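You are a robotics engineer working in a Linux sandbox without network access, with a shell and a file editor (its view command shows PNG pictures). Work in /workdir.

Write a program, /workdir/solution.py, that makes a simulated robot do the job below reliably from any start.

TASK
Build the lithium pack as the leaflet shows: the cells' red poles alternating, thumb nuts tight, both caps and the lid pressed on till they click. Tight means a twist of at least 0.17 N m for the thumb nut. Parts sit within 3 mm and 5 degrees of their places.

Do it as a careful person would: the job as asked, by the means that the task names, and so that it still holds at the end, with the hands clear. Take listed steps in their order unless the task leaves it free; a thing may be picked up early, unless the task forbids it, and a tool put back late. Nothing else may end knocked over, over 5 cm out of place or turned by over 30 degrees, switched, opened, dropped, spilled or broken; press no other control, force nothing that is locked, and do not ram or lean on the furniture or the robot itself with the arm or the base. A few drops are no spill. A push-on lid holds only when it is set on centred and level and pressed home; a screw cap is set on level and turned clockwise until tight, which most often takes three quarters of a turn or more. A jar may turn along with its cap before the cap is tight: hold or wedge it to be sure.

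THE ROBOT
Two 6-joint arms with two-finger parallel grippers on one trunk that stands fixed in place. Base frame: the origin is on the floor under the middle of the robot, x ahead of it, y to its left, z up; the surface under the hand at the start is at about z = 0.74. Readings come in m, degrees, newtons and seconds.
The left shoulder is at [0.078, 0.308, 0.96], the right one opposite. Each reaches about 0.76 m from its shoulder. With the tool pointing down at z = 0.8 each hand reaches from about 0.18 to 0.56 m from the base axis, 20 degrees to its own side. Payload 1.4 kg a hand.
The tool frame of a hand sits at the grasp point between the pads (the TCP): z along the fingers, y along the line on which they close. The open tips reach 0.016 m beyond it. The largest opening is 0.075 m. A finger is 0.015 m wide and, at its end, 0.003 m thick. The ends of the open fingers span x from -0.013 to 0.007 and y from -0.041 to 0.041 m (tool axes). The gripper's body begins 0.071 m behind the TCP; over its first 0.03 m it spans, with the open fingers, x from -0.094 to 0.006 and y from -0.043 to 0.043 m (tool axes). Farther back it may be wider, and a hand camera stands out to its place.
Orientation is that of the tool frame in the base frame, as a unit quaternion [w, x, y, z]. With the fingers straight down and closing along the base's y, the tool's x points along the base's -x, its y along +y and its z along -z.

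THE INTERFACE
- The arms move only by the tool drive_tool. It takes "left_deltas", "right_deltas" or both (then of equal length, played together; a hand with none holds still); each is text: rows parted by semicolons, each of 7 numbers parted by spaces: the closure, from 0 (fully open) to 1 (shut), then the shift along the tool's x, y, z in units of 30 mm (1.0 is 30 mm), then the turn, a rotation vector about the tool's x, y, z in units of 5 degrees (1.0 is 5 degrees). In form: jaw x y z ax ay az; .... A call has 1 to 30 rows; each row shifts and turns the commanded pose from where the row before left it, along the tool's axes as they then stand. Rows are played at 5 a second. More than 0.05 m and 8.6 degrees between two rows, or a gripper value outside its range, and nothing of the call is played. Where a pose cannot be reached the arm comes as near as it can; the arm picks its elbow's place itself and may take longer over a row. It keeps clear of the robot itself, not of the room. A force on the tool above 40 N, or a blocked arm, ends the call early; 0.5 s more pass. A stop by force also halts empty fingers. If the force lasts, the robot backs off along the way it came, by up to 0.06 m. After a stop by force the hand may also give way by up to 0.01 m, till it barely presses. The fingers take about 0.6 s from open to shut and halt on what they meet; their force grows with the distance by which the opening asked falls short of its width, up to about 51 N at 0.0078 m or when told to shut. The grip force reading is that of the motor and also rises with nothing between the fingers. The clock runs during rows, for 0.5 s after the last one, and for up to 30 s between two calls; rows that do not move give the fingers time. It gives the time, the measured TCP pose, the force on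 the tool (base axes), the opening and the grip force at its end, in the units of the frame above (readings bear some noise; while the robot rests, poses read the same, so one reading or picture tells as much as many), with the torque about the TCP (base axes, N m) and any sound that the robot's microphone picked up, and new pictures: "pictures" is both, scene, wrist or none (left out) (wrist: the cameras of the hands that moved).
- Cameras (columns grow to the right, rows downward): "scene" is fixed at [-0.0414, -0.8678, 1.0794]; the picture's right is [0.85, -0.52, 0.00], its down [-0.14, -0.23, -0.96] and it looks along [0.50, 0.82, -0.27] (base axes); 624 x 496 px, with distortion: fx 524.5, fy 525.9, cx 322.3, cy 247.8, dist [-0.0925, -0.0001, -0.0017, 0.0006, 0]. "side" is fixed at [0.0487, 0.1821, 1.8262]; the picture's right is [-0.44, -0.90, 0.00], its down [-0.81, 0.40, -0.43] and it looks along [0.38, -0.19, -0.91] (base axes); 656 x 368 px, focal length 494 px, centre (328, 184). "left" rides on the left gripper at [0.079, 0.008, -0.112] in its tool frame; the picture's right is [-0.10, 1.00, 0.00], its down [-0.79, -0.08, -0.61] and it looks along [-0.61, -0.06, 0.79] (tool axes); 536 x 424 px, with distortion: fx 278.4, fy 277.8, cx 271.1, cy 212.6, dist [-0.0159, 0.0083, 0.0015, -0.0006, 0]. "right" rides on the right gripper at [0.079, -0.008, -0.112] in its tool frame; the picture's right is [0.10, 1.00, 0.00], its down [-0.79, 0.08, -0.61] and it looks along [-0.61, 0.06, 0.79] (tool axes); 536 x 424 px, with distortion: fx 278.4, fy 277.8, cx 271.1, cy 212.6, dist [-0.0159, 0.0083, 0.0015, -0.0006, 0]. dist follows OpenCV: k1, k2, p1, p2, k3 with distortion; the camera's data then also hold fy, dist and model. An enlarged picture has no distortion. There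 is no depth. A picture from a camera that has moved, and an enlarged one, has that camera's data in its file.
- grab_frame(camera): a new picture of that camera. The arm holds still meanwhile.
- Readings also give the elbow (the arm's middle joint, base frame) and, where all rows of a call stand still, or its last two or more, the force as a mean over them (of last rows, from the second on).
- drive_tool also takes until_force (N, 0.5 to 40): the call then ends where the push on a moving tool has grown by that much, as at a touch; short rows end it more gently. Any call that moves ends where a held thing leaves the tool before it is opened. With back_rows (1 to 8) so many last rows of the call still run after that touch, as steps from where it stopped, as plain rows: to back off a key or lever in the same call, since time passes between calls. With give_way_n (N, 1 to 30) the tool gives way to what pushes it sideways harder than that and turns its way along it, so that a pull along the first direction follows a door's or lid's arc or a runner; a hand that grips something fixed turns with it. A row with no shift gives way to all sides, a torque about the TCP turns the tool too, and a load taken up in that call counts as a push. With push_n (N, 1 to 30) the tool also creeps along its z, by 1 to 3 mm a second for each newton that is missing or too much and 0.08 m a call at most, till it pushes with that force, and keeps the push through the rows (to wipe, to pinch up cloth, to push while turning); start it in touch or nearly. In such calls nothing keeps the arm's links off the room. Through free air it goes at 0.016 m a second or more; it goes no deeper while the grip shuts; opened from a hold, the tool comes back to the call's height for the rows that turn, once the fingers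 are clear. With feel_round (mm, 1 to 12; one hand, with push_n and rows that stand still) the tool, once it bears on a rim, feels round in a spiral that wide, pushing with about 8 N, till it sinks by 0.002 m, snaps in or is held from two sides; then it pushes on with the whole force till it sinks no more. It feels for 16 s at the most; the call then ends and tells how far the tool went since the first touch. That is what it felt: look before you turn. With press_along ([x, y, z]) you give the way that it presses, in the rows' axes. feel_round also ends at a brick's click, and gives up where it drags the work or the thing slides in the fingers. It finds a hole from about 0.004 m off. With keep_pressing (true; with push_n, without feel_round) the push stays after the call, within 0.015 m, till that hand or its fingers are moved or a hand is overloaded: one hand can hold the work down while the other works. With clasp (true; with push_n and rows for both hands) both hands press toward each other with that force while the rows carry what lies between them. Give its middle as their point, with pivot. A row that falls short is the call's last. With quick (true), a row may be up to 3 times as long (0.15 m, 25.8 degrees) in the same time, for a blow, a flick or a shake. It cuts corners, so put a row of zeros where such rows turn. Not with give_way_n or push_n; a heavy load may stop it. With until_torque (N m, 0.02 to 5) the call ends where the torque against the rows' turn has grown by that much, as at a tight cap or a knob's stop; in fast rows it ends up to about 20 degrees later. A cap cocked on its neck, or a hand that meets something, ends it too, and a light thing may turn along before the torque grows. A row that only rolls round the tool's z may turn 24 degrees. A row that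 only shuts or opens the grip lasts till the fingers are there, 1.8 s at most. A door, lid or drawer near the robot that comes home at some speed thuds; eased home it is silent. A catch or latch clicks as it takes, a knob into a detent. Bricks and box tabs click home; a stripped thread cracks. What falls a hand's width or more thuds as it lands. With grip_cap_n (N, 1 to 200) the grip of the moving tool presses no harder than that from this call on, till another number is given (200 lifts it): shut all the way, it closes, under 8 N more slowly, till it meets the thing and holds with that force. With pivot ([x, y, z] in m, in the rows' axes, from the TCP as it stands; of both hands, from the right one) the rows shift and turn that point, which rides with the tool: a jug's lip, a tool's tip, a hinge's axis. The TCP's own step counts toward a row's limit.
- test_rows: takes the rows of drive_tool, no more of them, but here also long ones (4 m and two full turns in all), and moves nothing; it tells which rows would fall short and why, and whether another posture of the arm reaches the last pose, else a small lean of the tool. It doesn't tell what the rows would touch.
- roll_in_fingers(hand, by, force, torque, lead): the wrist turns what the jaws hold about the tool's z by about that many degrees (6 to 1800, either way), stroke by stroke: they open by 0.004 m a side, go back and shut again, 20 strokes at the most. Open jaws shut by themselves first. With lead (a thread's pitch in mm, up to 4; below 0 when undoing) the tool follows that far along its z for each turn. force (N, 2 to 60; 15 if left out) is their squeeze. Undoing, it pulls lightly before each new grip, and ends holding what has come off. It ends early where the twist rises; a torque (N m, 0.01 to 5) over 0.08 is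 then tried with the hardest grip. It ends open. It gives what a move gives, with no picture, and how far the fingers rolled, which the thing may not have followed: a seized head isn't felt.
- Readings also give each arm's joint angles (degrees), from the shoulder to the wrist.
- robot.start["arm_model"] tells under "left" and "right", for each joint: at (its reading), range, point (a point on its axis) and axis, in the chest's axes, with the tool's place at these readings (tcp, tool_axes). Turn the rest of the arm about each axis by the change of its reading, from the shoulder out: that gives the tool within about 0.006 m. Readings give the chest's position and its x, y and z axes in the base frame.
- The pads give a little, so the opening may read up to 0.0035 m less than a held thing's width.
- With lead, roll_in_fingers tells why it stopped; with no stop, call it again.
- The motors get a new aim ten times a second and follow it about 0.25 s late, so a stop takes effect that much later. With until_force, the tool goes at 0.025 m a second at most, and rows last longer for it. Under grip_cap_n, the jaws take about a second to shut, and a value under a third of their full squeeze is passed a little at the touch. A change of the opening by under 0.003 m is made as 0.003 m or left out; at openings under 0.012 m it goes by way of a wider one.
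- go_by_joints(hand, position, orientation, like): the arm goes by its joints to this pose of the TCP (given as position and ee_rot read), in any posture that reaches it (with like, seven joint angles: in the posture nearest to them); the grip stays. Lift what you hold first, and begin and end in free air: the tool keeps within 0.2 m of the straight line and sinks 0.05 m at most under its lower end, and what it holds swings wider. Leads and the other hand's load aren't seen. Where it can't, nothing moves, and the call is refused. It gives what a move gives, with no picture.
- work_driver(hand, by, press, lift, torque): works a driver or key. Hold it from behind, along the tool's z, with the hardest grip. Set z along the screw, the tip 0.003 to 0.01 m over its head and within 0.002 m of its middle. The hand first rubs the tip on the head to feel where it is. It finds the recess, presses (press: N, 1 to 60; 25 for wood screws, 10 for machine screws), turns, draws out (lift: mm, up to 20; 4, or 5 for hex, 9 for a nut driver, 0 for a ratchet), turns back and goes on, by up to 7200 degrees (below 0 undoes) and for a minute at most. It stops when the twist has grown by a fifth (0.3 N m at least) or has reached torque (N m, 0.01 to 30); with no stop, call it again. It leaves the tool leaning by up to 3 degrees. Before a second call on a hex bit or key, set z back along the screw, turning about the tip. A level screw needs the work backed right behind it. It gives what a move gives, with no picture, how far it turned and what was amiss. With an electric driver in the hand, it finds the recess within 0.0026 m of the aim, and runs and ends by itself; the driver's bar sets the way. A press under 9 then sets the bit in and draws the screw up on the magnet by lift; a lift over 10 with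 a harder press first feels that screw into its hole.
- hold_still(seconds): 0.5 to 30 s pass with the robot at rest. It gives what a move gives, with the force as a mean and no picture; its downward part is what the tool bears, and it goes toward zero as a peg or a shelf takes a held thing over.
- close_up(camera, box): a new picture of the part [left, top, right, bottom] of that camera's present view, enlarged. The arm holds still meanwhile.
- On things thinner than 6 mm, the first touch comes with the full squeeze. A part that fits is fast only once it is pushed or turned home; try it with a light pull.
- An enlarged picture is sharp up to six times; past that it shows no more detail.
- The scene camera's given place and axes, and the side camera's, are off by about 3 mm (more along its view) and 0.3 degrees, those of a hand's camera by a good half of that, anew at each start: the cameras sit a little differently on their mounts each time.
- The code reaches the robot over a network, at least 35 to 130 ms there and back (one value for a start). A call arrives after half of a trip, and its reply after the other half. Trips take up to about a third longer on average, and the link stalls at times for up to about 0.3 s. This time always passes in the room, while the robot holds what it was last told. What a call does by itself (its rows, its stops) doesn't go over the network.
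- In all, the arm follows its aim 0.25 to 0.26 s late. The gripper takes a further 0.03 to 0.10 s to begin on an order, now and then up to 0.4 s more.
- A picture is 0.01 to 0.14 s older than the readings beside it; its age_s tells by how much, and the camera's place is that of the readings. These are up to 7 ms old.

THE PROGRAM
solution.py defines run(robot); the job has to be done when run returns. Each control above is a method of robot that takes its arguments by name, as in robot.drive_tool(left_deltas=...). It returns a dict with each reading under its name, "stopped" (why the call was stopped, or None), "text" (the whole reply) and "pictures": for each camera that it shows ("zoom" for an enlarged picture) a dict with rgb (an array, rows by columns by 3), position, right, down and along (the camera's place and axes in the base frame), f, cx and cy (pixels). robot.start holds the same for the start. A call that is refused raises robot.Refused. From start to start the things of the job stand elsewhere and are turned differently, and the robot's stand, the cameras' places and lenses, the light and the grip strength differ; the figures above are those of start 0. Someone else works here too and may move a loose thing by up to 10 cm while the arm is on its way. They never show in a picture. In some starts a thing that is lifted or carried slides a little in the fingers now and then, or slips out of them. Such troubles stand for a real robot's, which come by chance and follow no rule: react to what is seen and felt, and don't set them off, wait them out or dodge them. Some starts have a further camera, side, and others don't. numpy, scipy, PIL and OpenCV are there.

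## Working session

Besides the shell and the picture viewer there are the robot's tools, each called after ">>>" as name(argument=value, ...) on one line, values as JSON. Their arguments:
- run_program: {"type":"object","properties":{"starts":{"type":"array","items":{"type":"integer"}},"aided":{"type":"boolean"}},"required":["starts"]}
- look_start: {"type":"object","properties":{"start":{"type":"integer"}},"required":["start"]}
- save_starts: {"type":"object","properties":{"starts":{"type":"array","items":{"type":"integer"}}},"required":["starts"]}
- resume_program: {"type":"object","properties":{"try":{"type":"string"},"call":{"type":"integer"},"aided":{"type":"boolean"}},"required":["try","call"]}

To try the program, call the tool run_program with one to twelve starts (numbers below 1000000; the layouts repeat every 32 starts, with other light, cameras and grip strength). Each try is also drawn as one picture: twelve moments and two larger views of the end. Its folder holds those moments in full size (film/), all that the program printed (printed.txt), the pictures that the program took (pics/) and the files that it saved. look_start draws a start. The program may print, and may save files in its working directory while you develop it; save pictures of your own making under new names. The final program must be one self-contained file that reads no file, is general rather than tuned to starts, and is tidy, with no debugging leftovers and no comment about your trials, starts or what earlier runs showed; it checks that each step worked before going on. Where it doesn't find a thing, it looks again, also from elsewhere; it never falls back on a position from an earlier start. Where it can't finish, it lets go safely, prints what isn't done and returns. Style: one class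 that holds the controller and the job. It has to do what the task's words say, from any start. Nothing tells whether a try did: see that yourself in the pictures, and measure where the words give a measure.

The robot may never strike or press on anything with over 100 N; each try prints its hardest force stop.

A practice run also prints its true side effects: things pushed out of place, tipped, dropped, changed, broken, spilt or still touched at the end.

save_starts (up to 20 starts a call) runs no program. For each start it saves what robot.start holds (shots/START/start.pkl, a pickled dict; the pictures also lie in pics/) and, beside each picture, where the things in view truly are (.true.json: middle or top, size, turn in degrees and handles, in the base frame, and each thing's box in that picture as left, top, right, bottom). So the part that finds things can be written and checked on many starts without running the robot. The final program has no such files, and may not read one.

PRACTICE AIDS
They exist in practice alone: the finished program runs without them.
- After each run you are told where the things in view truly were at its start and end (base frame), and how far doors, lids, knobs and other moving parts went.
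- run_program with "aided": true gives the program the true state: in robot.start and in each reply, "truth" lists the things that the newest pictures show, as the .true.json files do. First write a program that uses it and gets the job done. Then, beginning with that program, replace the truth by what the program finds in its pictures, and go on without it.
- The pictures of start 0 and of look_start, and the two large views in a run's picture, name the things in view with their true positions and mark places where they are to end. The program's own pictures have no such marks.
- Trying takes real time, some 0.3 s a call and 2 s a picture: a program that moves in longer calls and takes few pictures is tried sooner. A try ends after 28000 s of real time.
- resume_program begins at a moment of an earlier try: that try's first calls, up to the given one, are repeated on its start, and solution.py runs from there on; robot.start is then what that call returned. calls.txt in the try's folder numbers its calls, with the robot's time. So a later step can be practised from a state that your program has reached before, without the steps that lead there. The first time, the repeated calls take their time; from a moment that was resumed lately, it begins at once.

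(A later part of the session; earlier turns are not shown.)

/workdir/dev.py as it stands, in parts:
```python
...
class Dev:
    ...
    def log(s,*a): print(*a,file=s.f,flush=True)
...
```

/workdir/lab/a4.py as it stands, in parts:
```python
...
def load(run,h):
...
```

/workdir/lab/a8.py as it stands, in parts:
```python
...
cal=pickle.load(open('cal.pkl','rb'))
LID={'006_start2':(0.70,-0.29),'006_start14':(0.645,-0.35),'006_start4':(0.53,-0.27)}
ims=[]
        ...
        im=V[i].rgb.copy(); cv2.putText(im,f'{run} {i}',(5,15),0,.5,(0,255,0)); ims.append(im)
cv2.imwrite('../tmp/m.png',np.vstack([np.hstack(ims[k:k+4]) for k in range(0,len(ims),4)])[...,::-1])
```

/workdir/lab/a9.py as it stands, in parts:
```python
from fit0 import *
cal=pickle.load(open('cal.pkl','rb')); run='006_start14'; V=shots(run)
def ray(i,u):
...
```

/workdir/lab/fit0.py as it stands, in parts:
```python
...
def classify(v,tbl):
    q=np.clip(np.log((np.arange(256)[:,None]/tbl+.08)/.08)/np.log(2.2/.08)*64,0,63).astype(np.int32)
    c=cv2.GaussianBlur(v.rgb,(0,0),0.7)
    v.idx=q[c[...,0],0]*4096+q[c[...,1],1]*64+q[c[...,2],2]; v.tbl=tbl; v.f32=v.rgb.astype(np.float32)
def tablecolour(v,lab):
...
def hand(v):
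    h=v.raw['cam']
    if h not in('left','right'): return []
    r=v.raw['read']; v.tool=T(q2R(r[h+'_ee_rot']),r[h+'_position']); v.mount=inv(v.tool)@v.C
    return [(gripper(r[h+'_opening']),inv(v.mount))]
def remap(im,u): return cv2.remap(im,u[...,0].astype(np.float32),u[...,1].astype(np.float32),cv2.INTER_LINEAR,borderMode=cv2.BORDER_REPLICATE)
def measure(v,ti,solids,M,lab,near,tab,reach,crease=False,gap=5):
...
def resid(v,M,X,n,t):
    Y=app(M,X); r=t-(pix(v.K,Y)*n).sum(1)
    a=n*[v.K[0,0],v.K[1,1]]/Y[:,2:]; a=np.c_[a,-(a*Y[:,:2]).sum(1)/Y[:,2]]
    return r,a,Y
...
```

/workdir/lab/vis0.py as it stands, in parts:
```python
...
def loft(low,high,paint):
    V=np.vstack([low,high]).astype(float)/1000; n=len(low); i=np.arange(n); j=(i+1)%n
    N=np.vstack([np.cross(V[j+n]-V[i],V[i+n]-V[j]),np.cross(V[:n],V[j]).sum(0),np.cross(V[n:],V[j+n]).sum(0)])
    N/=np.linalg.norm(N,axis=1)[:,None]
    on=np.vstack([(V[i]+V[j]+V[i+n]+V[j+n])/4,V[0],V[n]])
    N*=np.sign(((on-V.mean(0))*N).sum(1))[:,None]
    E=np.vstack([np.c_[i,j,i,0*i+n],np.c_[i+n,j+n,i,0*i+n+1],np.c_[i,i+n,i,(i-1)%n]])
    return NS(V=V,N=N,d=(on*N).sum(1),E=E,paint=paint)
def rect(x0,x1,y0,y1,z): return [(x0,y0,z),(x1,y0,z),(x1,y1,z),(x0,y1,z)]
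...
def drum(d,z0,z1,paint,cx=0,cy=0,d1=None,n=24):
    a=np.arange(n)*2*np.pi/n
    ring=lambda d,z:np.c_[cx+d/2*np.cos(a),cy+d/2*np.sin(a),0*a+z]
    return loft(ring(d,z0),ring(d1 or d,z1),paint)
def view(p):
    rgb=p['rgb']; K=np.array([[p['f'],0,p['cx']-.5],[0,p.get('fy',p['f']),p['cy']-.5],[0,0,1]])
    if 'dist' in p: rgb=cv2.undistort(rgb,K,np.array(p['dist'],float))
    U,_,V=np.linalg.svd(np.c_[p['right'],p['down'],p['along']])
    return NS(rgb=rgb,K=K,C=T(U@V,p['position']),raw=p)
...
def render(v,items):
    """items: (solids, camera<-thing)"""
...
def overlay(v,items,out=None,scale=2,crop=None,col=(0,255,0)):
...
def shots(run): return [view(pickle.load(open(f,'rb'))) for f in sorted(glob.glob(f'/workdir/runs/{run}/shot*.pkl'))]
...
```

```bash
cd /workdir/lab; cat > b1.py <<'E'
from fit0 import *
import fit0
from scipy.optimize import least_squares
cal=pickle.load(open('cal.pkl','rb'))
def grip2(w,D):
    d=NS(**D); S=[]; w=w*500
    for s in(-1,1):
        r=lambda x0,x1,y0,y1,z:rect(x0,x1,s*(w+y0),s*(w+y1),z)
        A=r(d.ba,d.xa,d.ia,d.ta,d.zt);B=r(d.bb,d.xb,d.ib,d.tb,d.zb);C=r(d.bc,d.xc,d.ic,d.tc,d.zc)
        S+=[loft(A,B,'grip'),loft(B,C,'grip')]
    S+=[box(110,max(2*w+50,100),-125,-57,'grip',-45)]
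    return S
D=dict(xa=5.5,ta=2.6,xb=6,tb=6.3,zb=-11,xc=6,tc=22,zc=-58,zt=16,ba=-7,bb=-33,bc=-78,ic=3,ia=0,ib=0)
free=['xa','ta','tb','zb','tc','ba','bb','bc','ic','ia','ib','xb','zt']; sd=np.array([1,1,2,3,3,2,5,10,3,.3,1,.5,.5]); D0=dict(D)
data=[]
for run in('006_start2','006_start14','006_start4'):
    V=shots(run)
    for h in('left','right'):
        L=[(i,v) for i,v in enumerate(V) if v.raw['cam']==h and v.raw['tag']=='full'][:24]
        for i,v in L:
            tb=tablecolour(v,render(v,hand(v))[0]); 
            if tb is None: continue
            classify(v,tb); v.w=v.raw['read'][h+'_opening']; v.key=(run,h); v.m0=cal[run,i][1]; data.append(v)
keys=sorted({v.key for v in data}); mt={k:np.zeros(6) for k in keys}
def M(v,m): return inv(v.mount@v.m0@T(rot(m[3:]),m[:3]))
for reach in(8,6,4,3,3):
    ms=[]
    for v in data:
        S=grip2(v.w,D); it=[(S,M(v,mt[v.key]))]; lab,near,tab=render(v,it); o,t,n=measure(v,0,*it[0],lab,near,tab,reach); k=(o[:,0]<4)&(o[:,6]>-0.05); ms.append((o[k],t[k]))
    def res(x):
        Dx={**D,**dict(zip(free,x))}; out=[]; cache={}
        for v,(o,t) in zip(data,ms):
            w=round(v.w,4)
            if w not in cache: cache[w]=np.array([s.V for s in grip2(w,Dx)])
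            Vv=cache[w]; i=o[:,:3].astype(int); X=Vv[i[:,0],i[:,1]]*(1-o[:,3:4])+Vv[i[:,0],i[:,2]]*o[:,3:4]
            k=len(free)+6*keys.index(v.key); out.append(resid(v,M(v,x[k:k+6]/1000),X,o[:,7:9],t)[0]/.5)
        return np.concatenate(out+[(x[:len(free)]-[D0[f] for f in free])/sd*5,x[len(free):]/np.tile([1,1,1,2,2,2],len(keys))*5])
    x=least_squares(res,np.r_[[D[f] for f in free],np.concatenate([mt[k] for k in keys])*1000],loss='cauchy',max_nfev=8).x
    D.update(zip(free,x)); mt={k:x[len(free)+6*i:][:6]/1000 for i,k in enumerate(keys)}
    r=res(x); print(reach,np.median(abs(r))*.5,(abs(r)<2).mean())
print({k:round(float(v),2) for k,v in D.items()})
for k in keys: print(k,mt[k][:3]*1e3,np.degrees(mt[k][3:]))
ims=[overlay(v,[(grip2(v.w,D),M(v,mt[v.key]))],crop=(40,150,520,424)) for v in (data[0],data[1],data[74],data[75])]
cv2.imwrite('../tmp/m.png',np.vstack([np.hstack(ims[:2]),np.hstack(ims[2:])])[...,::-1])
E
OPENBLAS_NUM_THREADS=1 python3 b1.py
```

```text
8 0.5915641248960242 0.6823807986223227
6 0.5880998265375865 0.6942464621423406
4 0.5677476336812504 0.6984914020466294
3 0.5604737349681841 0.6992810253204126
3 0.5551237762707615 0.7032116330160059
{'xa': 5.56, 'ta': 1.67, 'xb': 5.69, 'tb': 6.22, 'zb': -12.62, 'xc': 6.0, 'tc': 25.08, 'zc': -58.0, 'zt': 13.31, 'ba': -6.29, 'bb': -27.86, 'bc': -78.09, 'ic': 6.04, 'ia': -0.92, 'ib': -0.5}
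('006_start14', 'left') [-0.5   0.03  2.75] [-0.01  0.01  0.14]
('006_start14', 'right') [0.15 0.1  4.04] [-0.23  0.01  0.17]
('006_start2', 'left') [-0.09 -0.09  3.06] [-0.   -0.17  0.28]
('006_start2', 'right') [0.35 1.1  2.99] [ 0.02 -0.39  0.12]
('006_start4', 'left') [-1.18  0.45  2.66] [-0.01  0.34 -0.04]
('006_start4', 'right') [-0.33 -0.56  3.62] [-0.17  0.    0.37]
```

View /workdir/tmp/m.png

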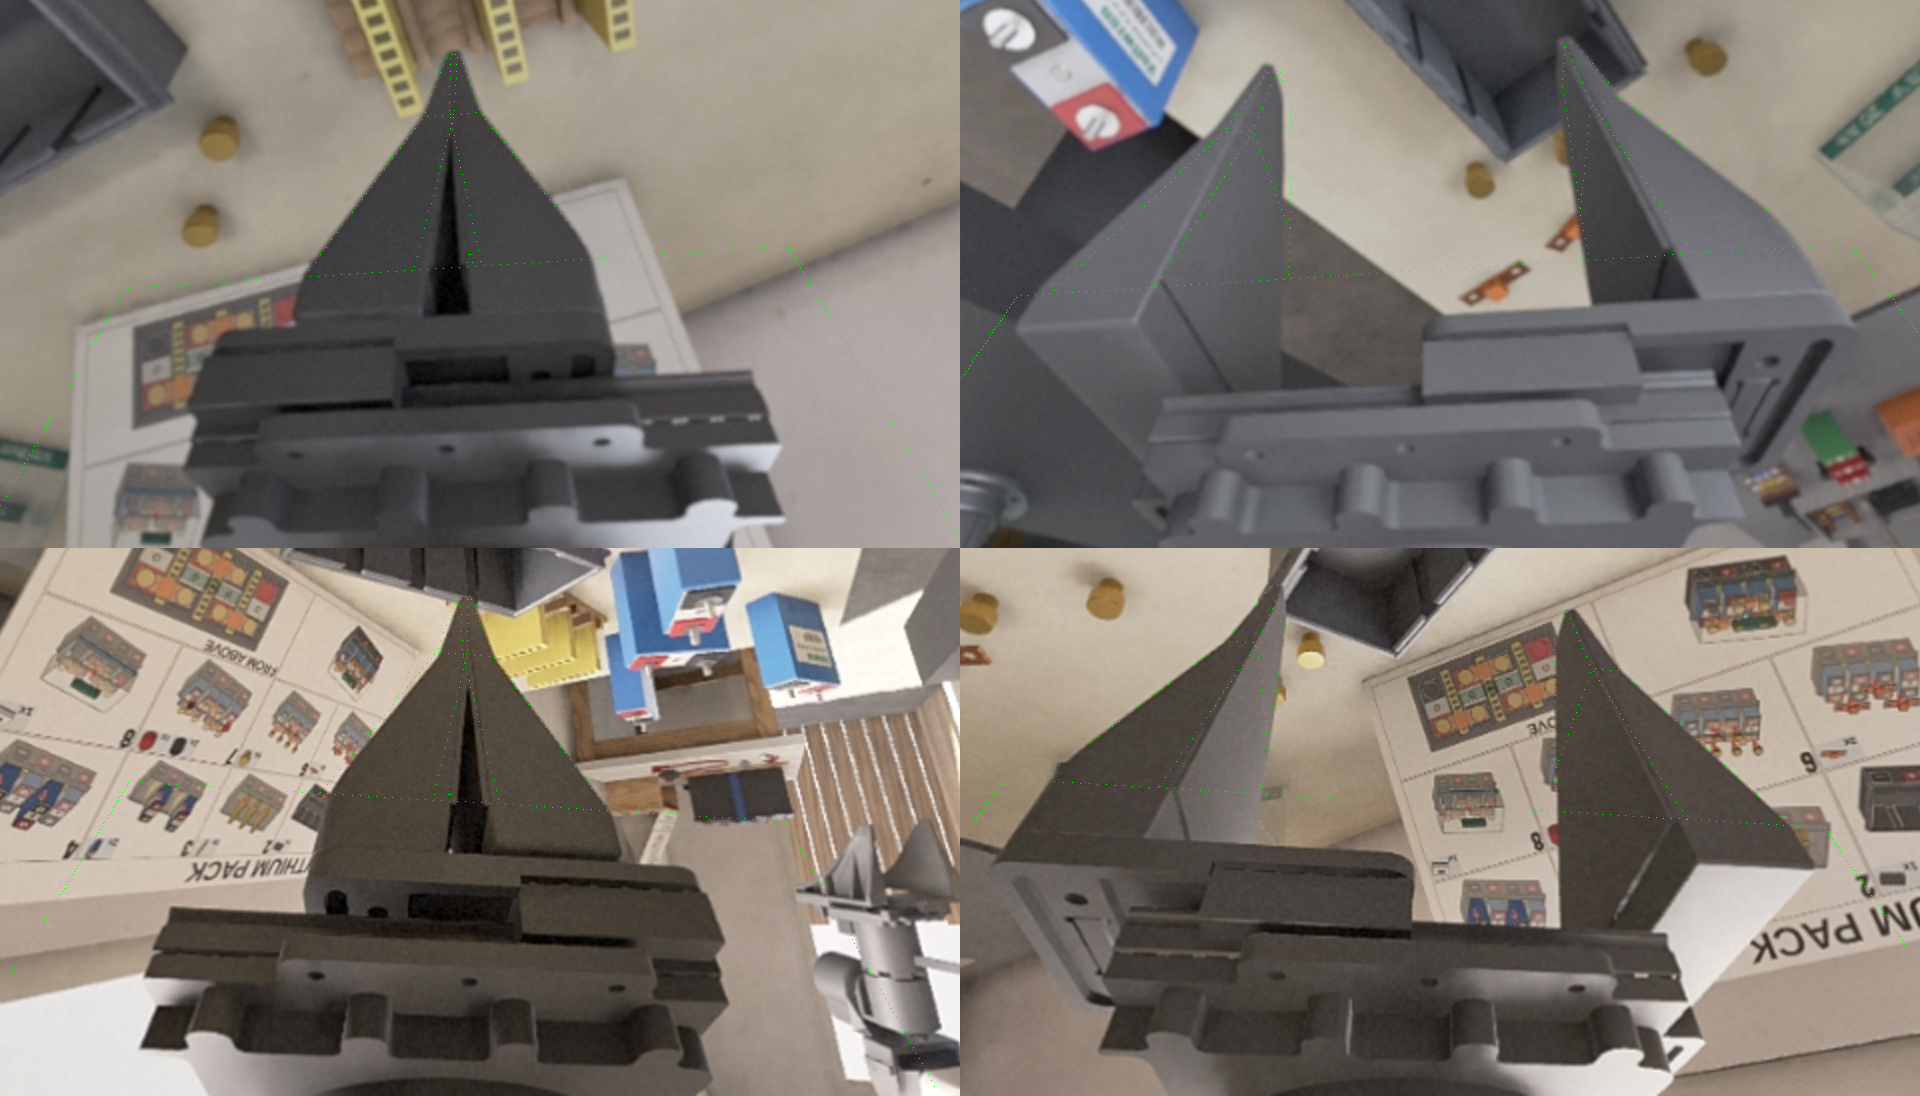

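```bash
cd /workdir/lab; sed -i "s/if v.raw\['cam'\]==h and v.raw\['tag'\]=='full'\]\[:24\]/if v.raw['cam']==h and v.raw['tag']=='full' and v.raw['read'][h+'_opening']>0.07]/; s/x\[len(free):\]\/np.tile(\[1,1,1,2,2,2\],len(keys))\*5\]/x[len(free):]\/np.tile([1,1,1,2,2,2],len(keys))*5,x[len(free):].reshape(-1,6).mean(0)*300]/; s/loss='cauchy',max_nfev=8/max_nfev=8/; s/o\[:,7:9\],t)\[0\]\/.5)/o[:,7:9],t)[0]\/.5); out[-1]=np.sign(out[-1])*np.sqrt(np.log1p(out[-1]**2))/; s/data\[74\],data\[75\]/data[54],data[95]/; s/data\[0\],data\[1\]/data[0],data[20]/; s/sd=np.array(\[1,1,2,3,3,2,5,10,3,.3,1,.5,.5\])/sd=np.array([.5,2,2,3,3,2,5,10,3,2,2,.5,1])/; s/o\[:,6\]>-0.05/o[:,6]>-0.04/" b1.py; OPENBLAS_NUM_THREADS=1 python3 b1.py
cat > b2.py <<'E'
from fit0 import *
from scipy.optimize import least_squares
cal=pickle.load(open('cal.pkl','rb'))
def shape(kind,D):
    d=NS(**D)
    if kind=='lid': return [box(d.hx,d.hy,d.h0,d.h1,'green')]+[box(d.sx,.3,d.s0,d.s1,'green',0,s*d.sy) for s in(-1,1)]
    if kind in('red','dark'): return [drum(d.d,d.z0,d.z-d.r,kind),drum(d.d,d.z-d.r,d.z-d.r*.3,kind,d1=d.d-.6*d.r),drum(d.d-.6*d.r,d.z-d.r*.3,d.z,kind,d1=d.d-2*d.r)]
JOBS={'lid':(dict(hx=80,hy=16,h0=91,h1=116,sx=186,s0=4,s1=19,sy=52),{'006_start14':(.6345,-.346,64.6),'006_start2':(.695,-.29,22),'006_start4':(.535,-.27,-36)}),
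'red':(dict(d=22,z=24,r=3,z0=1),{'006_start14':(.455,-.465,0),'006_start2':(.405,-.35,0),'006_start4':(.315,-.27,0)}),
'dark':(dict(d=22,z=24,r=3,z0=1),{'006_start14':(.31,-.35,0),'006_start2':(.385,-.425,0),'006_start4':(.375,-.41,0)})}
VV={run:shots(run) for run in JOBS['lid'][1]}; ims=[]
for kind,(D,P) in JOBS.items():
    P={k:np.array([v[0]*1e3,v[1]*1e3,v[2]]) for k,v in P.items()}; keys=list(P); free=list(D); D0=dict(D)
    W=lambda p:T(rz(np.radians(p[2])),[p[0]/1e3,p[1]/1e3,.74]); data=[]
    for run in keys:
        for i,v in enumerate(VV[run]):
            if v.raw['cam']!='right': continue
            v.Ci=inv(cal[run,i][0]); X=app(v.Ci,W(P[run])[:3,3]+[0,0,.01]); u=pix(v.K,X)
            if not(0.05<X[2]<0.56 and 10<u[0]<526 and 10<u[1]<330): continue
            hd=hand(v); v.hd=hd; tb=tablecolour(v,render(v,hd)[0])
            if tb is None: continue
            classify(v,tb); v.run=run; data.append(v)
    for reach in(14,10,8,6,4,3,3):
        ms=[]
        for v in data:
            it=[(shape(kind,D),v.Ci@W(P[v.run]))]+v.hd; lab,near,tab=render(v,it); o,t,n=measure(v,0,*it[0],lab,near,tab,reach,gap=4); ms.append((o,t))
        def res(x):
            Vv=np.array([s.V for s in shape(kind,dict(zip(free,x)))]); out=[]
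            for v,(o,t) in zip(data,ms):
                if not len(o): continue
                i=o[:,:3].astype(int); X=Vv[i[:,0],i[:,1]]*(1-o[:,3:4])+Vv[i[:,0],i[:,2]]*o[:,3:4]
                k=len(free)+3*keys.index(v.run); r,a,_=resid(v,v.Ci@W(x[k:k+3]),X,o[:,7:9],t); r=r/(reach/6)
                if reach<5 and kind!='lid': A=np.c_[o[:,7:9]]; r=r-A@np.linalg.solve(A.T@A+3*np.eye(2),A.T@r)
                out.append(np.sign(r)*np.sqrt(np.log1p(r**2)))
            return np.concatenate(out+[(x[:len(free)]-[D0[f] for f in free])*(1 if reach<7 else 30),(x[len(free):]-np.concatenate([P[k] for k in keys]))*.1])
        x=least_squares(res,np.r_[[D[f] for f in free],np.concatenate([P[k] for k in keys])],max_nfev=10).x
        D=dict(zip(free,x)); P={k:x[len(free)+3*i:][:3] for i,k in enumerate(keys)}
    print(kind,len(data),{k:round(float(v),2) for k,v in D.items()},P,np.median(abs(res(x))))
    if kind=='lid':
        best=np.argsort([-len(m[0]) for m in ms])[:6]
        for b in best: v=data[b]; ims.append(overlay(v,[(shape(kind,D),v.Ci@W(P[v.run]))],scale=1,col=(255,0,0)))
cv2.imwrite('../tmp/m2.png',np.vstack([np.hstack(ims[:3]),np.hstack(ims[3:])])[...,::-1])
E
OPENBLAS_NUM_THREADS=1 python3 b2.py
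```

```text
8 0.557676194524787 0.9722119759006517
6 0.5428533455353958 0.9807622062583708
4 0.5374599081844804 0.9885931558935361
3 0.5336102299862322 0.9914982750123214
3 0.5317309449064518 0.9918869084204056
{'xa': 5.17, 'ta': 3.25, 'xb': 5.66, 'tb': 7.5, 'zb': -11.02, 'xc': 6.0, 'tc': 26.58, 'zc': -58.0, 'zt': 15.65, 'ba': -7.01, 'bb': -30.74, 'bc': -73.68, 'ic': 4.93, 'ia': 0.39, 'ib': 1.15}
('006_start14', 'left') [-0.35 -0.54  0.02] [0.01 0.02 0.03]
('006_start14', 'right') [0.33 0.37 0.49] [-0.01  0.01  0.02]
('006_start2', 'left') [-0.06 -0.06 -0.03] [ 0.   -0.    0.01]
('006_start2', 'right') [-0.17  0.67 -0.02] [-0.   -0.02 -0.02]
('006_start4', 'left') [ 0.15 -0.21 -0.84] [-0.01 -0.01 -0.03]
('006_start4', 'right') [-0.13 -0.24  0.38] [ 0.01 -0.   -0.02]
lid 47 {'hx': 79.28, 'hy': 14.38, 'h0': 87.26, 'h1': 111.01, 'sx': 189.53, 's0': 3.14, 's1': 19.07, 'sy': 52.8} {'006_start14': array([ 634.93, -348.04,   64.54]), '006_start2': array([ 707.78, -284.73,   24.21]), '006_start4': array([ 534.01, -253.03,  -36.71])} 0.5561581042065926
red 51 {'d': 21.75, 'z': 20.8, 'r': 0.01, 'z0': 1.39} {'006_start14': array([ 451.24, -454.17,  -30.37]), '006_start2': array([ 403.76, -343.79,  -33.02]), '006_start4': array([ 313.75, -261.25,  -29.47])} 0.2654207631205639
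dark 43 {'d': 21.73, 'z': 20.51, 'r': 0.09, 'z0': 0.78} {'006_start14': array([ 311.3 , -345.01,   -2.64]), '006_start2': array([ 383.21, -417.56,   26.06]), '006_start4': array([ 372.06, -401.44,   20.98])} 0.24628442009621773
```

View /workdir/tmp/m2.png

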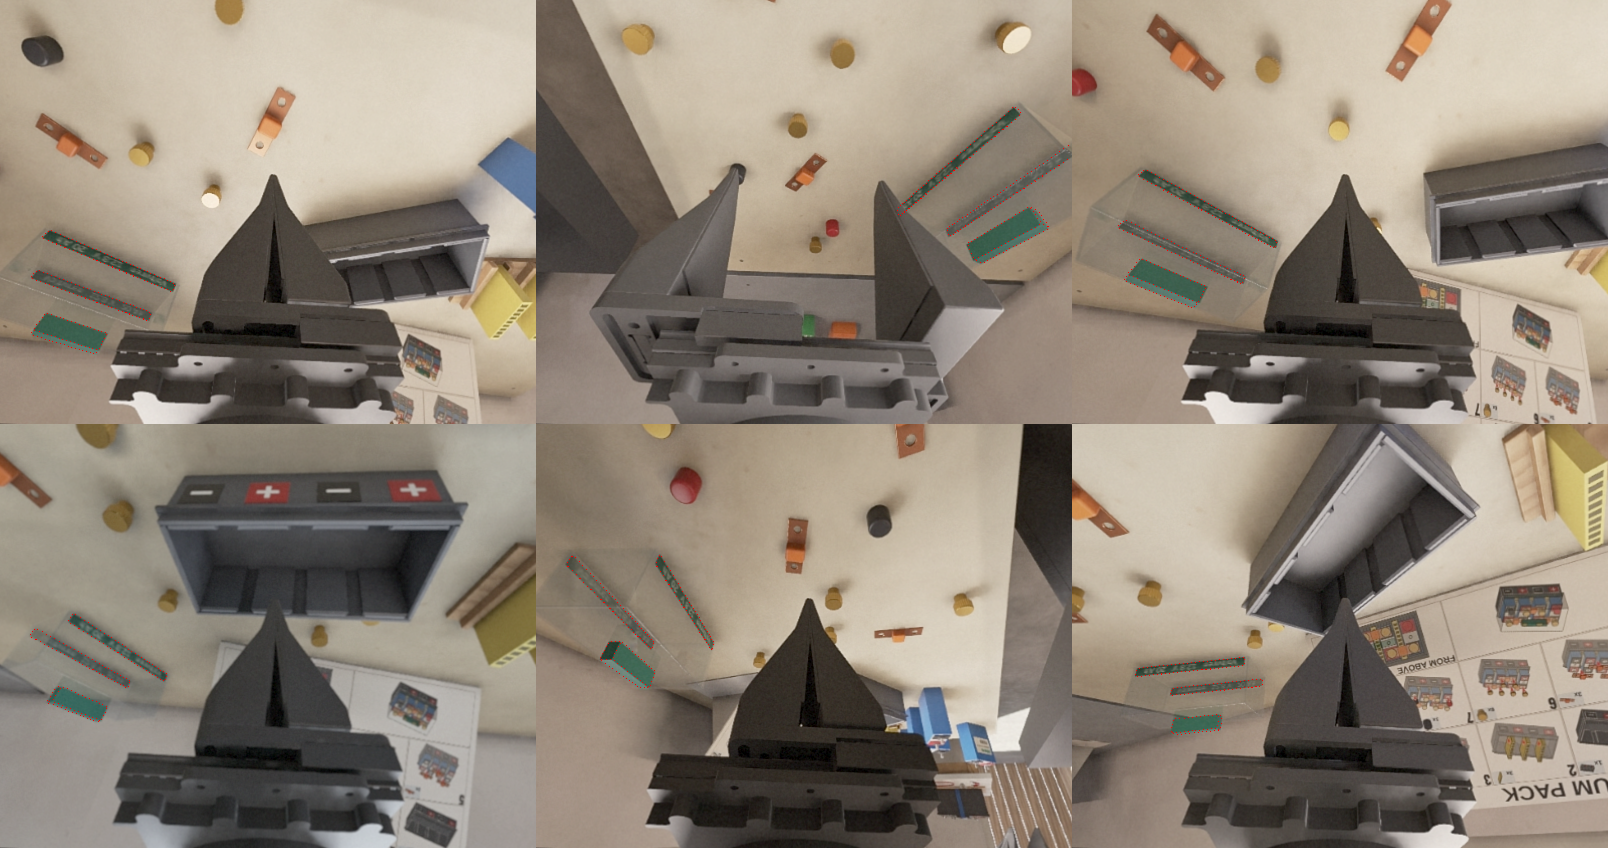

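```bash
mkdir -p /workdir/src; cd /workdir
cat > src/10_head.py <<'E'
"""Builds the lithium pack of the leaflet, guided by the two hand cameras.

Every part has a solid model that is fitted to the edges in the pictures.  One Kalman
filter holds the parts' poses together with the arms' errors (joint offsets, sag, camera
mounts), so each picture tells both where the parts are and where the hand truly is.
The job is a list of transfers: choose a hand and a grasp, look, pick, line up, set down, check.
"""
from itertools import product
from types import SimpleNamespace as Record

import cv2
import numpy as np
from numpy.linalg import inv, norm, solve
from scipy.spatial.transform import Rotation

MM, DEG = 0.001, np.pi / 180
TABLE = 0.74
X, Y, Z = np.eye(3)


# ---------------------------------------------------------------- rigid motions

def rigid(shift=(0, 0, 0), turn=(0, 0, 0)):
    """4x4 poses from shifts and rotation vectors."""
    shift, turn = np.broadcast_arrays(np.asarray(shift, float), np.asarray(turn, float))
    pose = np.zeros(shift.shape[:-1] + (4, 4))
    pose[..., :3, :3] = Rotation.from_rotvec(turn.reshape(-1, 3).copy()).as_matrix().reshape(shift.shape + (3,))
    pose[..., :3, 3], pose[..., 3, 3] = shift, 1
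    return pose


def motion(step):
    return rigid(step[..., :3], step[..., 3:])


def twist(pose):
    """Shift and rotation vector of a pose; the inverse of motion()."""
    return np.r_[pose[:3, 3], Rotation.from_matrix(pose[:3, :3]).as_rotvec()]


def adjoint(pose):
    """Carries a small motion from a pose's own axes over to its parent's."""
    axes = pose[:3, :3]
    return np.block([[axes, np.cross(pose[:3, 3], axes.T).T], [0 * axes, axes]])


def apply(pose, points):
    return points @ np.swapaxes(pose[..., :3, :3], -1, -2) + pose[..., None, :3, 3]


def planar(x, y, z=0.0, yaw=0.0):
    return rigid(np.stack(np.broadcast_arrays(x, y, z), -1), np.multiply.outer(yaw, Z))


def scatter(*sigmas):
    """A covariance from six standard deviations, in mm and degrees."""
    return np.diag(np.square(np.array(sigmas) * np.repeat([MM, DEG], 3)))


# ---------------------------------------------------------------- the arm

DOWN = rigid(turn=np.pi * Y)
LINKS = [((0, 0, 0), Z), ((0.02, 0, 0), Y), ((0, 0, 0.264), Y), ((0.245, 0, 0.06), Y),
         ((0, 0, -0.074), X), ((0, 0, 0), Z)]
AXES = np.array([axis for _, axis in LINKS])
FLANGE = DOWN @ rigid((0.044, 0, 0.1663))
LIMITS = np.array([[-140, -80, -68, -178, -80, -118], [140, 118, 85, -2, 80, 118]]) * DEG
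STIFFNESS = np.array([80, 75, 70, 15, 11, 11])


def chain(base, joints):
    """The frames of the six joints and, last, of the tool."""
    frames = [rigid(base)]
    for k, (shift, axis) in enumerate(LINKS):
        frames.append(frames[-1] @ rigid(shift, joints[..., k, None] * axis))
    return np.stack(frames[1:] + [frames[-1] @ FLANGE], -3)


def joints_for(base, pose):
    """Joint angles for a tool pose; they leave LIMITS where it is out of reach."""
    wrist = pose @ inv(FLANGE)
    x, y, z = np.moveaxis(wrist[..., :3, 3] - base, -1, 0)
    swing = np.arctan2(y, x)
    ahead = np.cos(swing)[..., None] * wrist[..., 0, :3] + np.sin(swing)[..., None] * wrist[..., 1, :3]
    aside = np.cos(swing)[..., None] * wrist[..., 1, :3] - np.sin(swing)[..., None] * wrist[..., 0, :3]
    pitch = np.arctan2(ahead[..., 2], wrist[..., 2, 2])
    upper, fore, drop = norm(LINKS[2][0]), norm(LINKS[3][0]), norm(LINKS[4][0])
    out, up = np.hypot(x, y) - LINKS[1][0][0] + drop * np.sin(pitch), z + drop * np.cos(pitch)
    span = np.hypot(out, up)
    shoulder = np.arctan2(out, up) - np.arccos(np.clip((upper**2 + span**2 - fore**2) / (2 * upper * span), -1, 1))
    elbow = (np.arccos(np.clip((span**2 - upper**2 - fore**2) / (2 * upper * fore), -1, 1))
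             - np.arctan2(LINKS[3][0][0], LINKS[3][0][2]))
    return np.stack([swing, shoulder, elbow, pitch - shoulder - elbow, -np.arcsin(np.clip(aside[..., 2], -1, 1)),
                     np.arctan2(aside[..., 0], aside[..., 1])], -1)


def leeway(joints):
    """How far the nearest joint is from its end."""
    return np.minimum(joints - LIMITS[0], LIMITS[1] - joints).min(-1)


def torques(frames, point, weight):
    """What a weight at a point puts on each joint."""
    axes = (frames[..., :6, :3, :3] @ AXES[..., None])[..., 0]
    return -weight * np.cross(axes, point[..., None, :] - frames[..., :6, :3, 3])[..., 2]


def own_torques(frames):
    """What the arm's own weight puts on each joint."""
    at = frames[..., :3, 3]
    lumps = [((at[..., 1, :] + at[..., 2, :]) / 2, 8.8, 1), ((at[..., 2, :] + at[..., 3, :]) / 2, 6.9, 2),
             (at[..., 4, :] + 0.04 * frames[..., 4, :3, 0], 4.9, 3), (at[..., 5, :] - 0.065 * frames[..., 5, :3, 2], 8.8, 5)]
    return sum(torques(frames, point, weight) * (np.arange(6) <= last) for point, weight, last in lumps)


E
cat > src/20_colour.py <<'E'
# ---------------------------------------------------------------- colours

# Paints as mixtures over (log red/green, log blue/green, log brightness), relative to the table: mean, spread.
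COLOURS = [
    ("table", 0.01, -0.01, -0.05, 0.03, 0.04, 0.22), ("table", 0.01, -0.02, -0.50, 0.04, 0.06, 0.20),
    ("blue", -0.29, 0.43, -0.16, 0.16, 0.16, 0.30),
    ("red", 0.82, 0.10, -0.05, 0.25, 0.08, 0.25),
    ("dark", -0.02, 0.11, -0.90, 0.04, 0.07, 0.38),
    ("yellow", 0.12, -0.56, -0.25, 0.05, 0.12, 0.30),
    ("brass", 0.20, -0.51, -0.25, 0.06, 0.11, 0.30),
    ("copper", 0.42, -0.22, -0.35, 0.09, 0.06, 0.28),
    ("orange", 0.57, -0.44, -0.05, 0.09, 0.09, 0.24),
    ("wood", 0.26, -0.17, -0.25, 0.06, 0.06, 0.28),
    ("white", -0.02, 0.09, 0.05, 0.035, 0.035, 0.28),
    ("green", -0.50, -0.02, -0.55, 0.20, 0.08, 0.30), ("green", -0.17, 0.03, -0.55, 0.06, 0.05, 0.22),
]
PAINTS = list(dict.fromkeys(row[0] for row in COLOURS))
LEVELS, DIMMEST, BRIGHTEST = 64, np.log(0.08), np.log(2.4)


def colour_table():
    """For each quantised colour, how well each paint explains it (0 to 1)."""
    level = DIMMEST + (np.arange(LEVELS, dtype=np.float32) + 0.5) / LEVELS * (BRIGHTEST - DIMMEST)
    red, green, blue = (axis.ravel() for axis in np.meshgrid(level, level, level, indexing="ij"))
    features = np.c_[red - green, blue - green, np.maximum(np.maximum(red, green), blue)].astype(np.float32)
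    odds = np.zeros((len(features), len(PAINTS)), np.float32)
    for paint, *numbers in COLOURS:
        distance = np.square((features - np.float32(numbers[:3])) / np.float32(numbers[3:])).sum(1)
        odds[:, PAINTS.index(paint)] += (1 + distance / 5) ** -4 / np.prod(numbers[3:])
    return odds / (odds.max(1, keepdims=True) + 1)


LIKENESS = colour_table()


def shades(rgb, table_colour):
    """Each pixel's row in LIKENESS."""
    level = np.log(np.arange(256)[:, None] / table_colour + np.exp(DIMMEST))
    level = np.clip((level - DIMMEST) / (BRIGHTEST - DIMMEST) * LEVELS, 0, LEVELS - 1).astype(np.int32)
    smooth = cv2.GaussianBlur(rgb, (0, 0), 0.7)
    return (level[smooth[..., 0], 0] * LEVELS + level[smooth[..., 1], 1]) * LEVELS + level[smooth[..., 2], 2]


E
cat > src/30_shapes.py <<'E'
# ---------------------------------------------------------------- shapes (mm; origin under the middle)

def prism(low, high, paint):
    """A convex solid between two polygons: corners, face planes, and edges with their two faces."""
    corners, n = np.vstack([low, high]) * MM, len(low)
    i, j = np.arange(n), np.roll(np.arange(n), -1)
    normals = np.vstack([np.cross(corners[j + n] - corners[i], corners[i + n] - corners[j]),
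                         np.cross(corners[i], corners[j]).sum(0), np.cross(corners[i + n], corners[j + n]).sum(0)])
    middles = np.vstack([(corners[i] + corners[j] + corners[i + n] + corners[j + n]) / 4, corners[0], corners[n]])
    normals *= (np.sign(((middles - corners.mean(0)) * normals).sum(1)) / norm(normals, axis=1))[:, None]
    edges = np.vstack([np.c_[i, j, i, 0 * i + n], np.c_[i + n, j + n, i, 0 * i + n + 1], np.c_[j, j + n, j, i]])
    facets = np.vstack([np.c_[i, j, j + n, i], np.c_[i, j + n, i + n, i], np.c_[0 * i, i, j, 0 * i + n],
                        np.c_[0 * i + n, i + n, j + n, 0 * i + n + 1]])
    return Record(corners=corners, normals=normals, offsets=(middles * normals).sum(1), edges=edges,
                  facets=facets, paint=PAINTS.index(paint))


def rectangle(x0, x1, y0, y1, z):
    return np.array([(x0, y0, z), (x1, y0, z), (x1, y1, z), (x0, y1, z)])


def block(dx, dy, z0, z1, paint, x=0, y=0, taper=0):
    return prism(*(rectangle(x - dx / 2 + t, x + dx / 2 - t, y - dy / 2 + t, y + dy / 2 - t, z)
                   for z, t in ((z0, 0), (z1, taper))), paint)


def drum(width, z0, z1, paint, x=0, y=0, taper=0, sides=24):
    angle = np.arange(sides) * 2 * np.pi / sides
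    return prism(*(np.c_[x + r * np.cos(angle), y + r * np.sin(angle), 0 * angle + z]
                   for z, r in ((z0, width / 2), (z1, width / 2 - taper))), paint)


def assemble(solids):
    """Joins solids into one shape, so that all its corners and edges are handled at once."""
    first = np.cumsum([0] + [len(s.corners) for s in solids])
    faces = np.cumsum([0] + [len(s.normals) for s in solids])
    return Record(solids=solids, first=first[:-1], corners=np.vstack([s.corners for s in solids]),
                  normals=np.vstack([s.normals for s in solids]), offsets=np.concatenate([s.offsets for s in solids]),
                  edges=np.vstack([s.edges + [c, c, f, f] for s, c, f in zip(solids, first, faces)]))


def skin(solids, count=90):
    """Points spread over the outer surface, as rows of place, normal, area and paint."""
    dice, rows = np.random.default_rng(0), []
    for paint in {s.paint for s in solids}:
        mine = [s for s in solids if s.paint == paint]
        facets = np.vstack([s.corners[s.facets[:, :3]] for s in mine])
        normals = np.vstack([s.normals[s.facets[:, 3]] for s in mine])
        areas = norm(np.cross(facets[:, 1] - facets[:, 0], facets[:, 2] - facets[:, 0]), axis=1) / 2
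        tries = 20 * count
        pick = dice.choice(len(areas), tries, p=areas / areas.sum())
        points = (dice.dirichlet(np.ones(3), tries)[..., None] * facets[pick]).sum(1)
        off = points + 0.6 * MM * normals[pick]
        outer = np.flatnonzero(~np.any([(off @ s.normals.T < s.offsets).all(1) for s in solids], 0))
        area = areas.sum() * len(outer) / tries
        kept = outer[:int(np.clip(area / 1e-4, count / 3, 3 * count)) if len(solids) > 3 else 2 * count]
        rows.append(np.c_[points[kept], normals[pick[kept]], np.full((len(kept), 2), [area / len(kept), paint])])
    return np.vstack(rows)


def case_solids():
    solids = [block(192, 94, 2, 4, "dark")]
    for side in (-1, 1):
        for dx, dy, x, y in ((195.2, 4, 0, side * 46.6), (4, 89.2, side * 95.6, 0)):
            solids += [block(dx, dy, 1.2, 67, "dark", x, y), block(dx, dy, 67, 68, "dark", x, y, taper=1)]
        solids += [block(203, 3.9, 54, 57.5, "dark", 0, side * 50.55), block(3.9, 97.2, 54, 57.5, "dark", side * 99.55)]
        for x in BAYS:
            solids += [block(37, 4.1, 3, 66.7, "dark", x, side * 42.55), block(37, 4.1, 66.7, 68, "dark", x, side * 42.55, 1.3)]
    for k, x in enumerate(BAYS):
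        solids += [block(30, 0.5, 17.7, 45.7, ("red", "dark")[k % 2], x, -48.85), block(16.6, 0.1, 29.7, 33.7, "white", x, -49.15)]
        solids += [block(4, 0.1, 23.4, 40, "white", x, -49.16)] * (k % 2 == 0)
    return solids


def cell_solids():
    solids = [block(36, 80, 1.5, 100, "blue"), block(32, 75.6, 100, 100.5, "white")]
    for side, paint in ((-1, "red"), (1, "dark")):
        solids += [block(29.6, 26.7, 100.5, 102.5, paint, 0, side * 24.5), drum(17, 102.5, 105, "white", 0, side * 25),
                   drum(6, 105, 115, "white", 0, side * 25, sides=12)]
    return solids


def cap_solids(paint):
    return [drum(22, 0.8, 18.5, paint), drum(22, 18.5, 21, paint, taper=1), drum(20, 21, 22, paint, taper=2.5)]


def gripper_solids(opening):
    """The fingers and the part of the body that the hand camera sees."""
    half, solids = opening / MM / 2, []
    for side in (-1, 1):
        cuts = [rectangle(back, front, side * (half + inner), side * (half + outer), z) for back, front, inner, outer, z in
                ((-7, 5.2, 0.4, 3.25, 15.65), (-30.7, 5.7, 1.15, 7.5, -11), (-73.7, 6, 4.9, 26.6, -58))]
        solids += [prism(cuts[0], cuts[1], "dark"), prism(cuts[1], cuts[2], "dark")]
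    return solids + [block(106, max(2 * half + 52, 96), -125, -57, "dark", -45)]


BAYS = (-75, -25, 25, 75)
LEAN = rigid(turn=-60 * DEG * Y)
SOLIDS = {
    "case": case_solids(),
    "cell": cell_solids(),
    "rack": [block(168, 100, 0.5, 8, "wood")] + [block(6, 96, 8, 20, "wood", x + dx) for x in (-55, 0, 55) for dx in (-10, 10)],
    "lid": [block(79.4, 14.4, 87.3, 111, "green")] + [block(189.5, 0.3, 3.1, 19.1, "green", 0, y) for y in (-52.8, 52.8)],
    "spacer": [block(12, 88, 0, 62, "yellow")],
    "bar": [block(72.4, 20.3, 0.5, 2, "copper"), block(17, 20.5, 2, 12.5, "orange"), block(17, 20.5, 12.5, 14, "orange", taper=1.5)]
    + [drum(7, 2, 2.05, "table", x, sides=16) for x in (-25, 25)],
    "nut": [drum(15, 1, 13, "brass"), drum(21.5, 13, 24, "brass")],
    "red cap": cap_solids("red"),
    "black cap": cap_solids("dark"),
    "leaflet": [prism(*(apply(LEAN, rectangle(0, 297, -210, 210, z)) for z in (-3, 0)), "white")],
}
# How a kind is first spotted: its telling paint, the place of that patch and the patch's radius.
SIGNS = {"case": ("dark", (0, 0, 40), 50), "cell": ("red", (0, -24.5, 102.5), 14), "rack": ("yellow", (0, 0, 50), 50),
         "lid": ("green", (0, 0, 100), 22), "spacer": ("yellow", (0, 0, 35), 30), "bar": ("orange", (0, 0, 10), 10),
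         "nut": ("brass", (0, 0, 16), 11), "red cap": ("red", (0, 0, 12), 11), "black cap": ("dark", (0, 0, 12), 11)}
# What stands in the way of a hand: boxes of length, width, foot, top, x and y.
BOXES = {
    "case": [(203, 12, 0, 68, 0, y) for y in (-46.5, 46.5)] + [(8, 105, 0, 68, x, 0) for x in (-97.5, 97.5)],
    "cell": [(36, 80, 0, 104, 0, 0)] + [(6, 6, 104, 115, 0, y) for y in (-25, 25)],
    "rack": [(168, 100, 0, 20, 0, 0)],
    "lid": [(205, 107, 0, 87, 0, 0), (80, 14, 87, 111, 0, 0)],
    "spacer": [(12, 88, 0, 62, 0, 0)],
    "bar": [(72, 20, 0, 2, 0, 0), (17, 20, 2, 14, 0, 0)],
    "nut": [(20, 20, 0, 24, 0, 0)],
    "red cap": [(20, 20, 0, 22, 0, 0)],
    "black cap": [(20, 20, 0, 22, 0, 0)],
    "leaflet": [(200, 430, 0, 26 * k + 26, 15 * k + 100, 0) for k in range(10)],
}
ROUND = ("nut", "red cap", "black cap")


def hand_balls(opening):
    """The hand as balls in the tool frame: rows of centre and radius."""
    half, balls = opening / MM / 2, []
    for z, back, thick in ((14, -7, 3.5), (8, -12, 4), (0, -19, 5), (-10, -28, 7), (-22, -39, 12), (-36, -52, 17), (-52, -68, 24)):
        for x in np.linspace(6 - thick / 2, back + thick / 2, 3 if z > -5 else 4):
            balls += [(x, side * (half + thick / 2), z, thick / 2) for side in (-1, 1)]
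    wide = max(half + 12, 32)
    balls += [(x, y, -80, 16) for x in (-80, -55, -30, -8) for y in np.linspace(-wide, wide, 4)]
    balls += [(-44, 0, z, 36) for z in (-115, -150, -185)] + [(x, 0, -125, 8) for x in (10, 30, 50, 70)] + [(90, 0, -122, 22)]
    return np.array(balls) * MM


def box_balls(boxes):
    """A held thing as points along the edges of its boxes."""
    points = []
    for dx, dy, z0, z1, x, y in boxes:
        steps = [np.linspace(a, b, int((b - a) / 25) + 2) for a, b in ((x - dx / 2, x + dx / 2), (y - dy / 2, y + dy / 2), (z0, z1))]
        points += [(*p, 0) for p in product(*steps) if sum(v in (s[0], s[-1]) for v, s in zip(p, steps)) >= 2]
    return np.array(points) * MM


E
cat > src/40_picture.py <<'E'
# ---------------------------------------------------------------- pictures

def project(lens, points):
    return points[..., :2] / np.maximum(points[..., 2:], 1e-3) * lens[:2] + lens[2:]


def pick(image, pixels):
    """An image's values at the nearest pixels, and which of them lie inside it."""
    column, row = np.moveaxis(np.rint(np.clip(pixels, -9, 9999)).astype(np.int32), -1, 0)
    height, width = image.shape[:2]
    inside = (column >= 0) & (column < width) & (row >= 0) & (row < height)
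    return image[np.clip(row, 0, height - 1), np.clip(column, 0, width - 1)], inside


def render(lens, window, items):
    """Casts rays at (shape, pose) items: owner, paint and inverse depth of each pixel of a window."""
    low, high = window
    size = tuple(high - low)[::-1]
    scene = Record(low=low, owner=np.full(size, -1, np.int8), paint=np.zeros(size, np.int8), near=np.zeros(size, np.float32))
    columns, rows = (((np.arange(low[k], high[k]) - lens[2 + k]) / lens[k]).astype(np.float32) for k in (0, 1))
    for number, (shape, pose) in enumerate(items):
        pixels = np.clip(project(lens, apply(pose, shape.corners)) - low, -1, 9999)
        starts = np.maximum(np.minimum.reduceat(pixels, shape.first).astype(int), 0)
        ends = np.minimum(np.maximum.reduceat(pixels, shape.first).astype(int) + 1, high - low)
        for k in np.flatnonzero((ends > starts).all(1)):
            solid, (x0, y0), (x1, y1) = shape.solids[k], starts[k], ends[k]
            normals = solid.normals @ pose[:3, :3].T
            offsets = solid.offsets + normals @ pose[:3, 3] + 1e-9
            slopes = (normals / offsets[:, None]).astype(np.float32)[..., None, None]
            near = slopes[:, 0] * columns[x0:x1] + (slopes[:, 1] * rows[y0:y1, None] + slopes[:, 2])
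            enter, leave = near[offsets < 0].min(0, initial=1e3), near[offsets > 0].max(0, initial=0)
            box = np.s_[y0:y1, x0:x1]
            hit = (enter >= leave) & (enter > scene.near[box])
            scene.near[box][hit], scene.owner[box][hit], scene.paint[box][hit] = enter[hit], number, solid.paint
    return scene


def outline(view, shape, pose, scene, blocked, reach):
    """Points on a shape's visible edges, with their normals in the picture and the paints on both sides.

    The shape is the scene's first item.  A point is sharp where the paint changes across it."""
    facing = shape.normals @ inv(pose)[:3, 3] > shape.offsets
    left, right = facing[shape.edges[:, 2]], facing[shape.edges[:, 3]]
    crease = (shape.normals[shape.edges[:, 2]] * shape.normals[shape.edges[:, 3]]).sum(1) < 0.85
    edges = shape.edges[(left != right) | (left & crease)]
    pixels = project(view.lens, apply(pose, shape.corners))
    along = pixels[edges[:, 1]] - pixels[edges[:, 0]]
    length = norm(along, axis=1) + 1e-9
    counts = np.clip(np.rint(length / 5), 1, 100).astype(int) * (length > 1)
    which = np.repeat(np.arange(len(edges)), counts)
    share = ((np.arange(len(which)) - np.repeat(np.cumsum(counts) - counts, counts) + 0.5) / counts[which])[:, None]
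    points = shape.corners[edges[which, 0]] * (1 - share) + shape.corners[edges[which, 1]] * share
    normals = along[which, ::-1] * [-1, 1] / length[which, None]
    seen = apply(pose, points)
    pixels = project(view.lens, seen)[:, None]
    across = pixels - scene.low + SIDES[:, None] * max(1, reach / 8) * normals[:, None]
    paints, inside = pick(scene.paint, across)
    nearest = pick(scene.near, pixels - scene.low + [[-1.2], [1.2]] * normals[:, None])[0].min(1)
    keep = (inside.all(1) & (pick(scene.owner, across[:, 3:5])[0] == 0).any(1)
            & (nearest * (seen[:, 2] * (1 - 1.5 / view.lens[0]) - 0.4 * MM) < 1)
            & ~pick(blocked, pixels + [[-reach - 1], [0], [reach + 1]] * normals[:, None])[0].any(1))
    return Record(points=points[keep], normals=normals[keep], paints=paints[keep], sharp=(paints[:, 3] != paints[:, 4])[keep])


SIDES = np.array([-4.3, -3.3, -2.3, -1.3, 1.3, 2.3, 3.3, 4.3])
NEARNESS = np.array([0.15, 0.25, 0.3, 0.3])


def find_edges(view, marks, pose, reach):
    """Where the picture's edge lies along each normal (pixels), and whether one was found.

    The paints choose the edge, and the steepest change of colour near it gives its exact place."""
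    pixels, normals = project(view.lens, apply(pose, marks.points))[:, None], marks.normals[:, None]
    step = max(1, reach / 8)
    half = int(np.ceil(reach / step))
    profile = pick(view.shades, pixels + np.arange(-half - 4, half + 5)[:, None] * step * normals)[0]
    profile = profile[:, np.arange(2 * half + 1)[:, None] + np.rint(SIDES).astype(int) + 4]
    likeness = LIKENESS[profile, marks.paints[:, None]]
    inner = np.maximum(marks.paints[:, 3], marks.paints[:, 4])[:, None, None]
    likeness = np.where(marks.paints[:, None] == 0, (likeness + 1 - LIKENESS[profile, inner]) / 2, likeness)
    merit = (likeness[..., :4] @ NEARNESS) * (likeness[..., 4:] @ NEARNESS[::-1]) * (1 - np.linspace(-0.5, 0.5, 2 * half + 1)**2)
    found = np.where(marks.sharp, merit.max(1) > 0.25, reach < 4)
    shift = np.where(marks.sharp, (merit.argmax(1) - half) * step, 0)
    fine = np.arange(-4, 4.1, 0.5)
    line = pixels + (shift[:, None] + fine * step)[..., None] * normals
    colours = sum(cv2.remap(view.rgb, (line + side * normals[..., ::-1] * [1, -1]).astype(np.float32), None,
                            cv2.INTER_LINEAR, borderMode=cv2.BORDER_REPLICATE) for side in (-1.5, -0.5, 0.5, 1.5)) / 4
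    slope, fine = norm(colours[:, 2:] - colours[:, :-2], axis=2), fine[1:-1]
    row, peak = np.arange(len(slope)), (slope * np.exp(-fine**2 / 12))[:, 1:-1].argmax(1) + 1
    for _ in range(2):
        peak = np.clip(peak + np.sign(slope[row, peak + 1] - slope[row, peak - 1]).astype(int)
                       * (slope[row, peak] < np.maximum(slope[row, peak + 1], slope[row, peak - 1])), 1, len(fine) - 2)
    before, top, after = slope[row, peak - 1], slope[row, peak], slope[row, peak + 1]
    found &= (top >= before) & (top >= after) & (top > 4)
    shift = shift + step * (fine[peak] + 0.25 * (before - after) / np.minimum(before - 2 * top + after, -1e-6))
    return shift + (pixels * normals).sum((1, 2)), found


def agreement(view, points, poses, blocked):
    """How many pixels a thing explains at each pose, less those it contradicts, and how many it covers."""
    seen = apply(poses, points[:, :3])
    eyes = -(poses[..., None, :3, 3] @ poses[..., :3, :3])[..., 0, :]
    facing = np.maximum(eyes @ points[:, 3:6].T - (points[:, :3] * points[:, 3:6]).sum(1), 0)
    shade, inside = pick(np.where(blocked, -1, view.shades), project(view.lens, seen))
    area = facing * points[:, 6] * view.lens[0]**2 / np.maximum(seen[..., 2], 0.03)**3
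    covered = area * (inside & (shade >= 0))
    return (covered * (LIKENESS[shade, points[:, 7].astype(int)] - 0.4)).sum(-1), covered.sum(-1), area.sum(-1)


def best_step(merit, spread, count=500):
    """The small motion of most merit, by ever narrower random sampling within a covariance."""
    dice = np.random.default_rng(0)
    values, vectors = np.linalg.eigh(spread)
    basis, best = vectors * np.sqrt(np.maximum(values, 0)), np.zeros((1, 6))
    for width in (1, 0.35, 0.15, 0.07, 0.03):
        tries = np.vstack([best, best[dice.integers(len(best), size=count)] + width * dice.normal(size=(count, 6))])
        scores = merit(tries @ basis.T)
        best, count = tries[np.argsort(-scores + 0.004 * abs(scores) * np.square(tries).sum(1))[:12]], 160
    return basis @ best[0]


E
```

```text
(no output)
```

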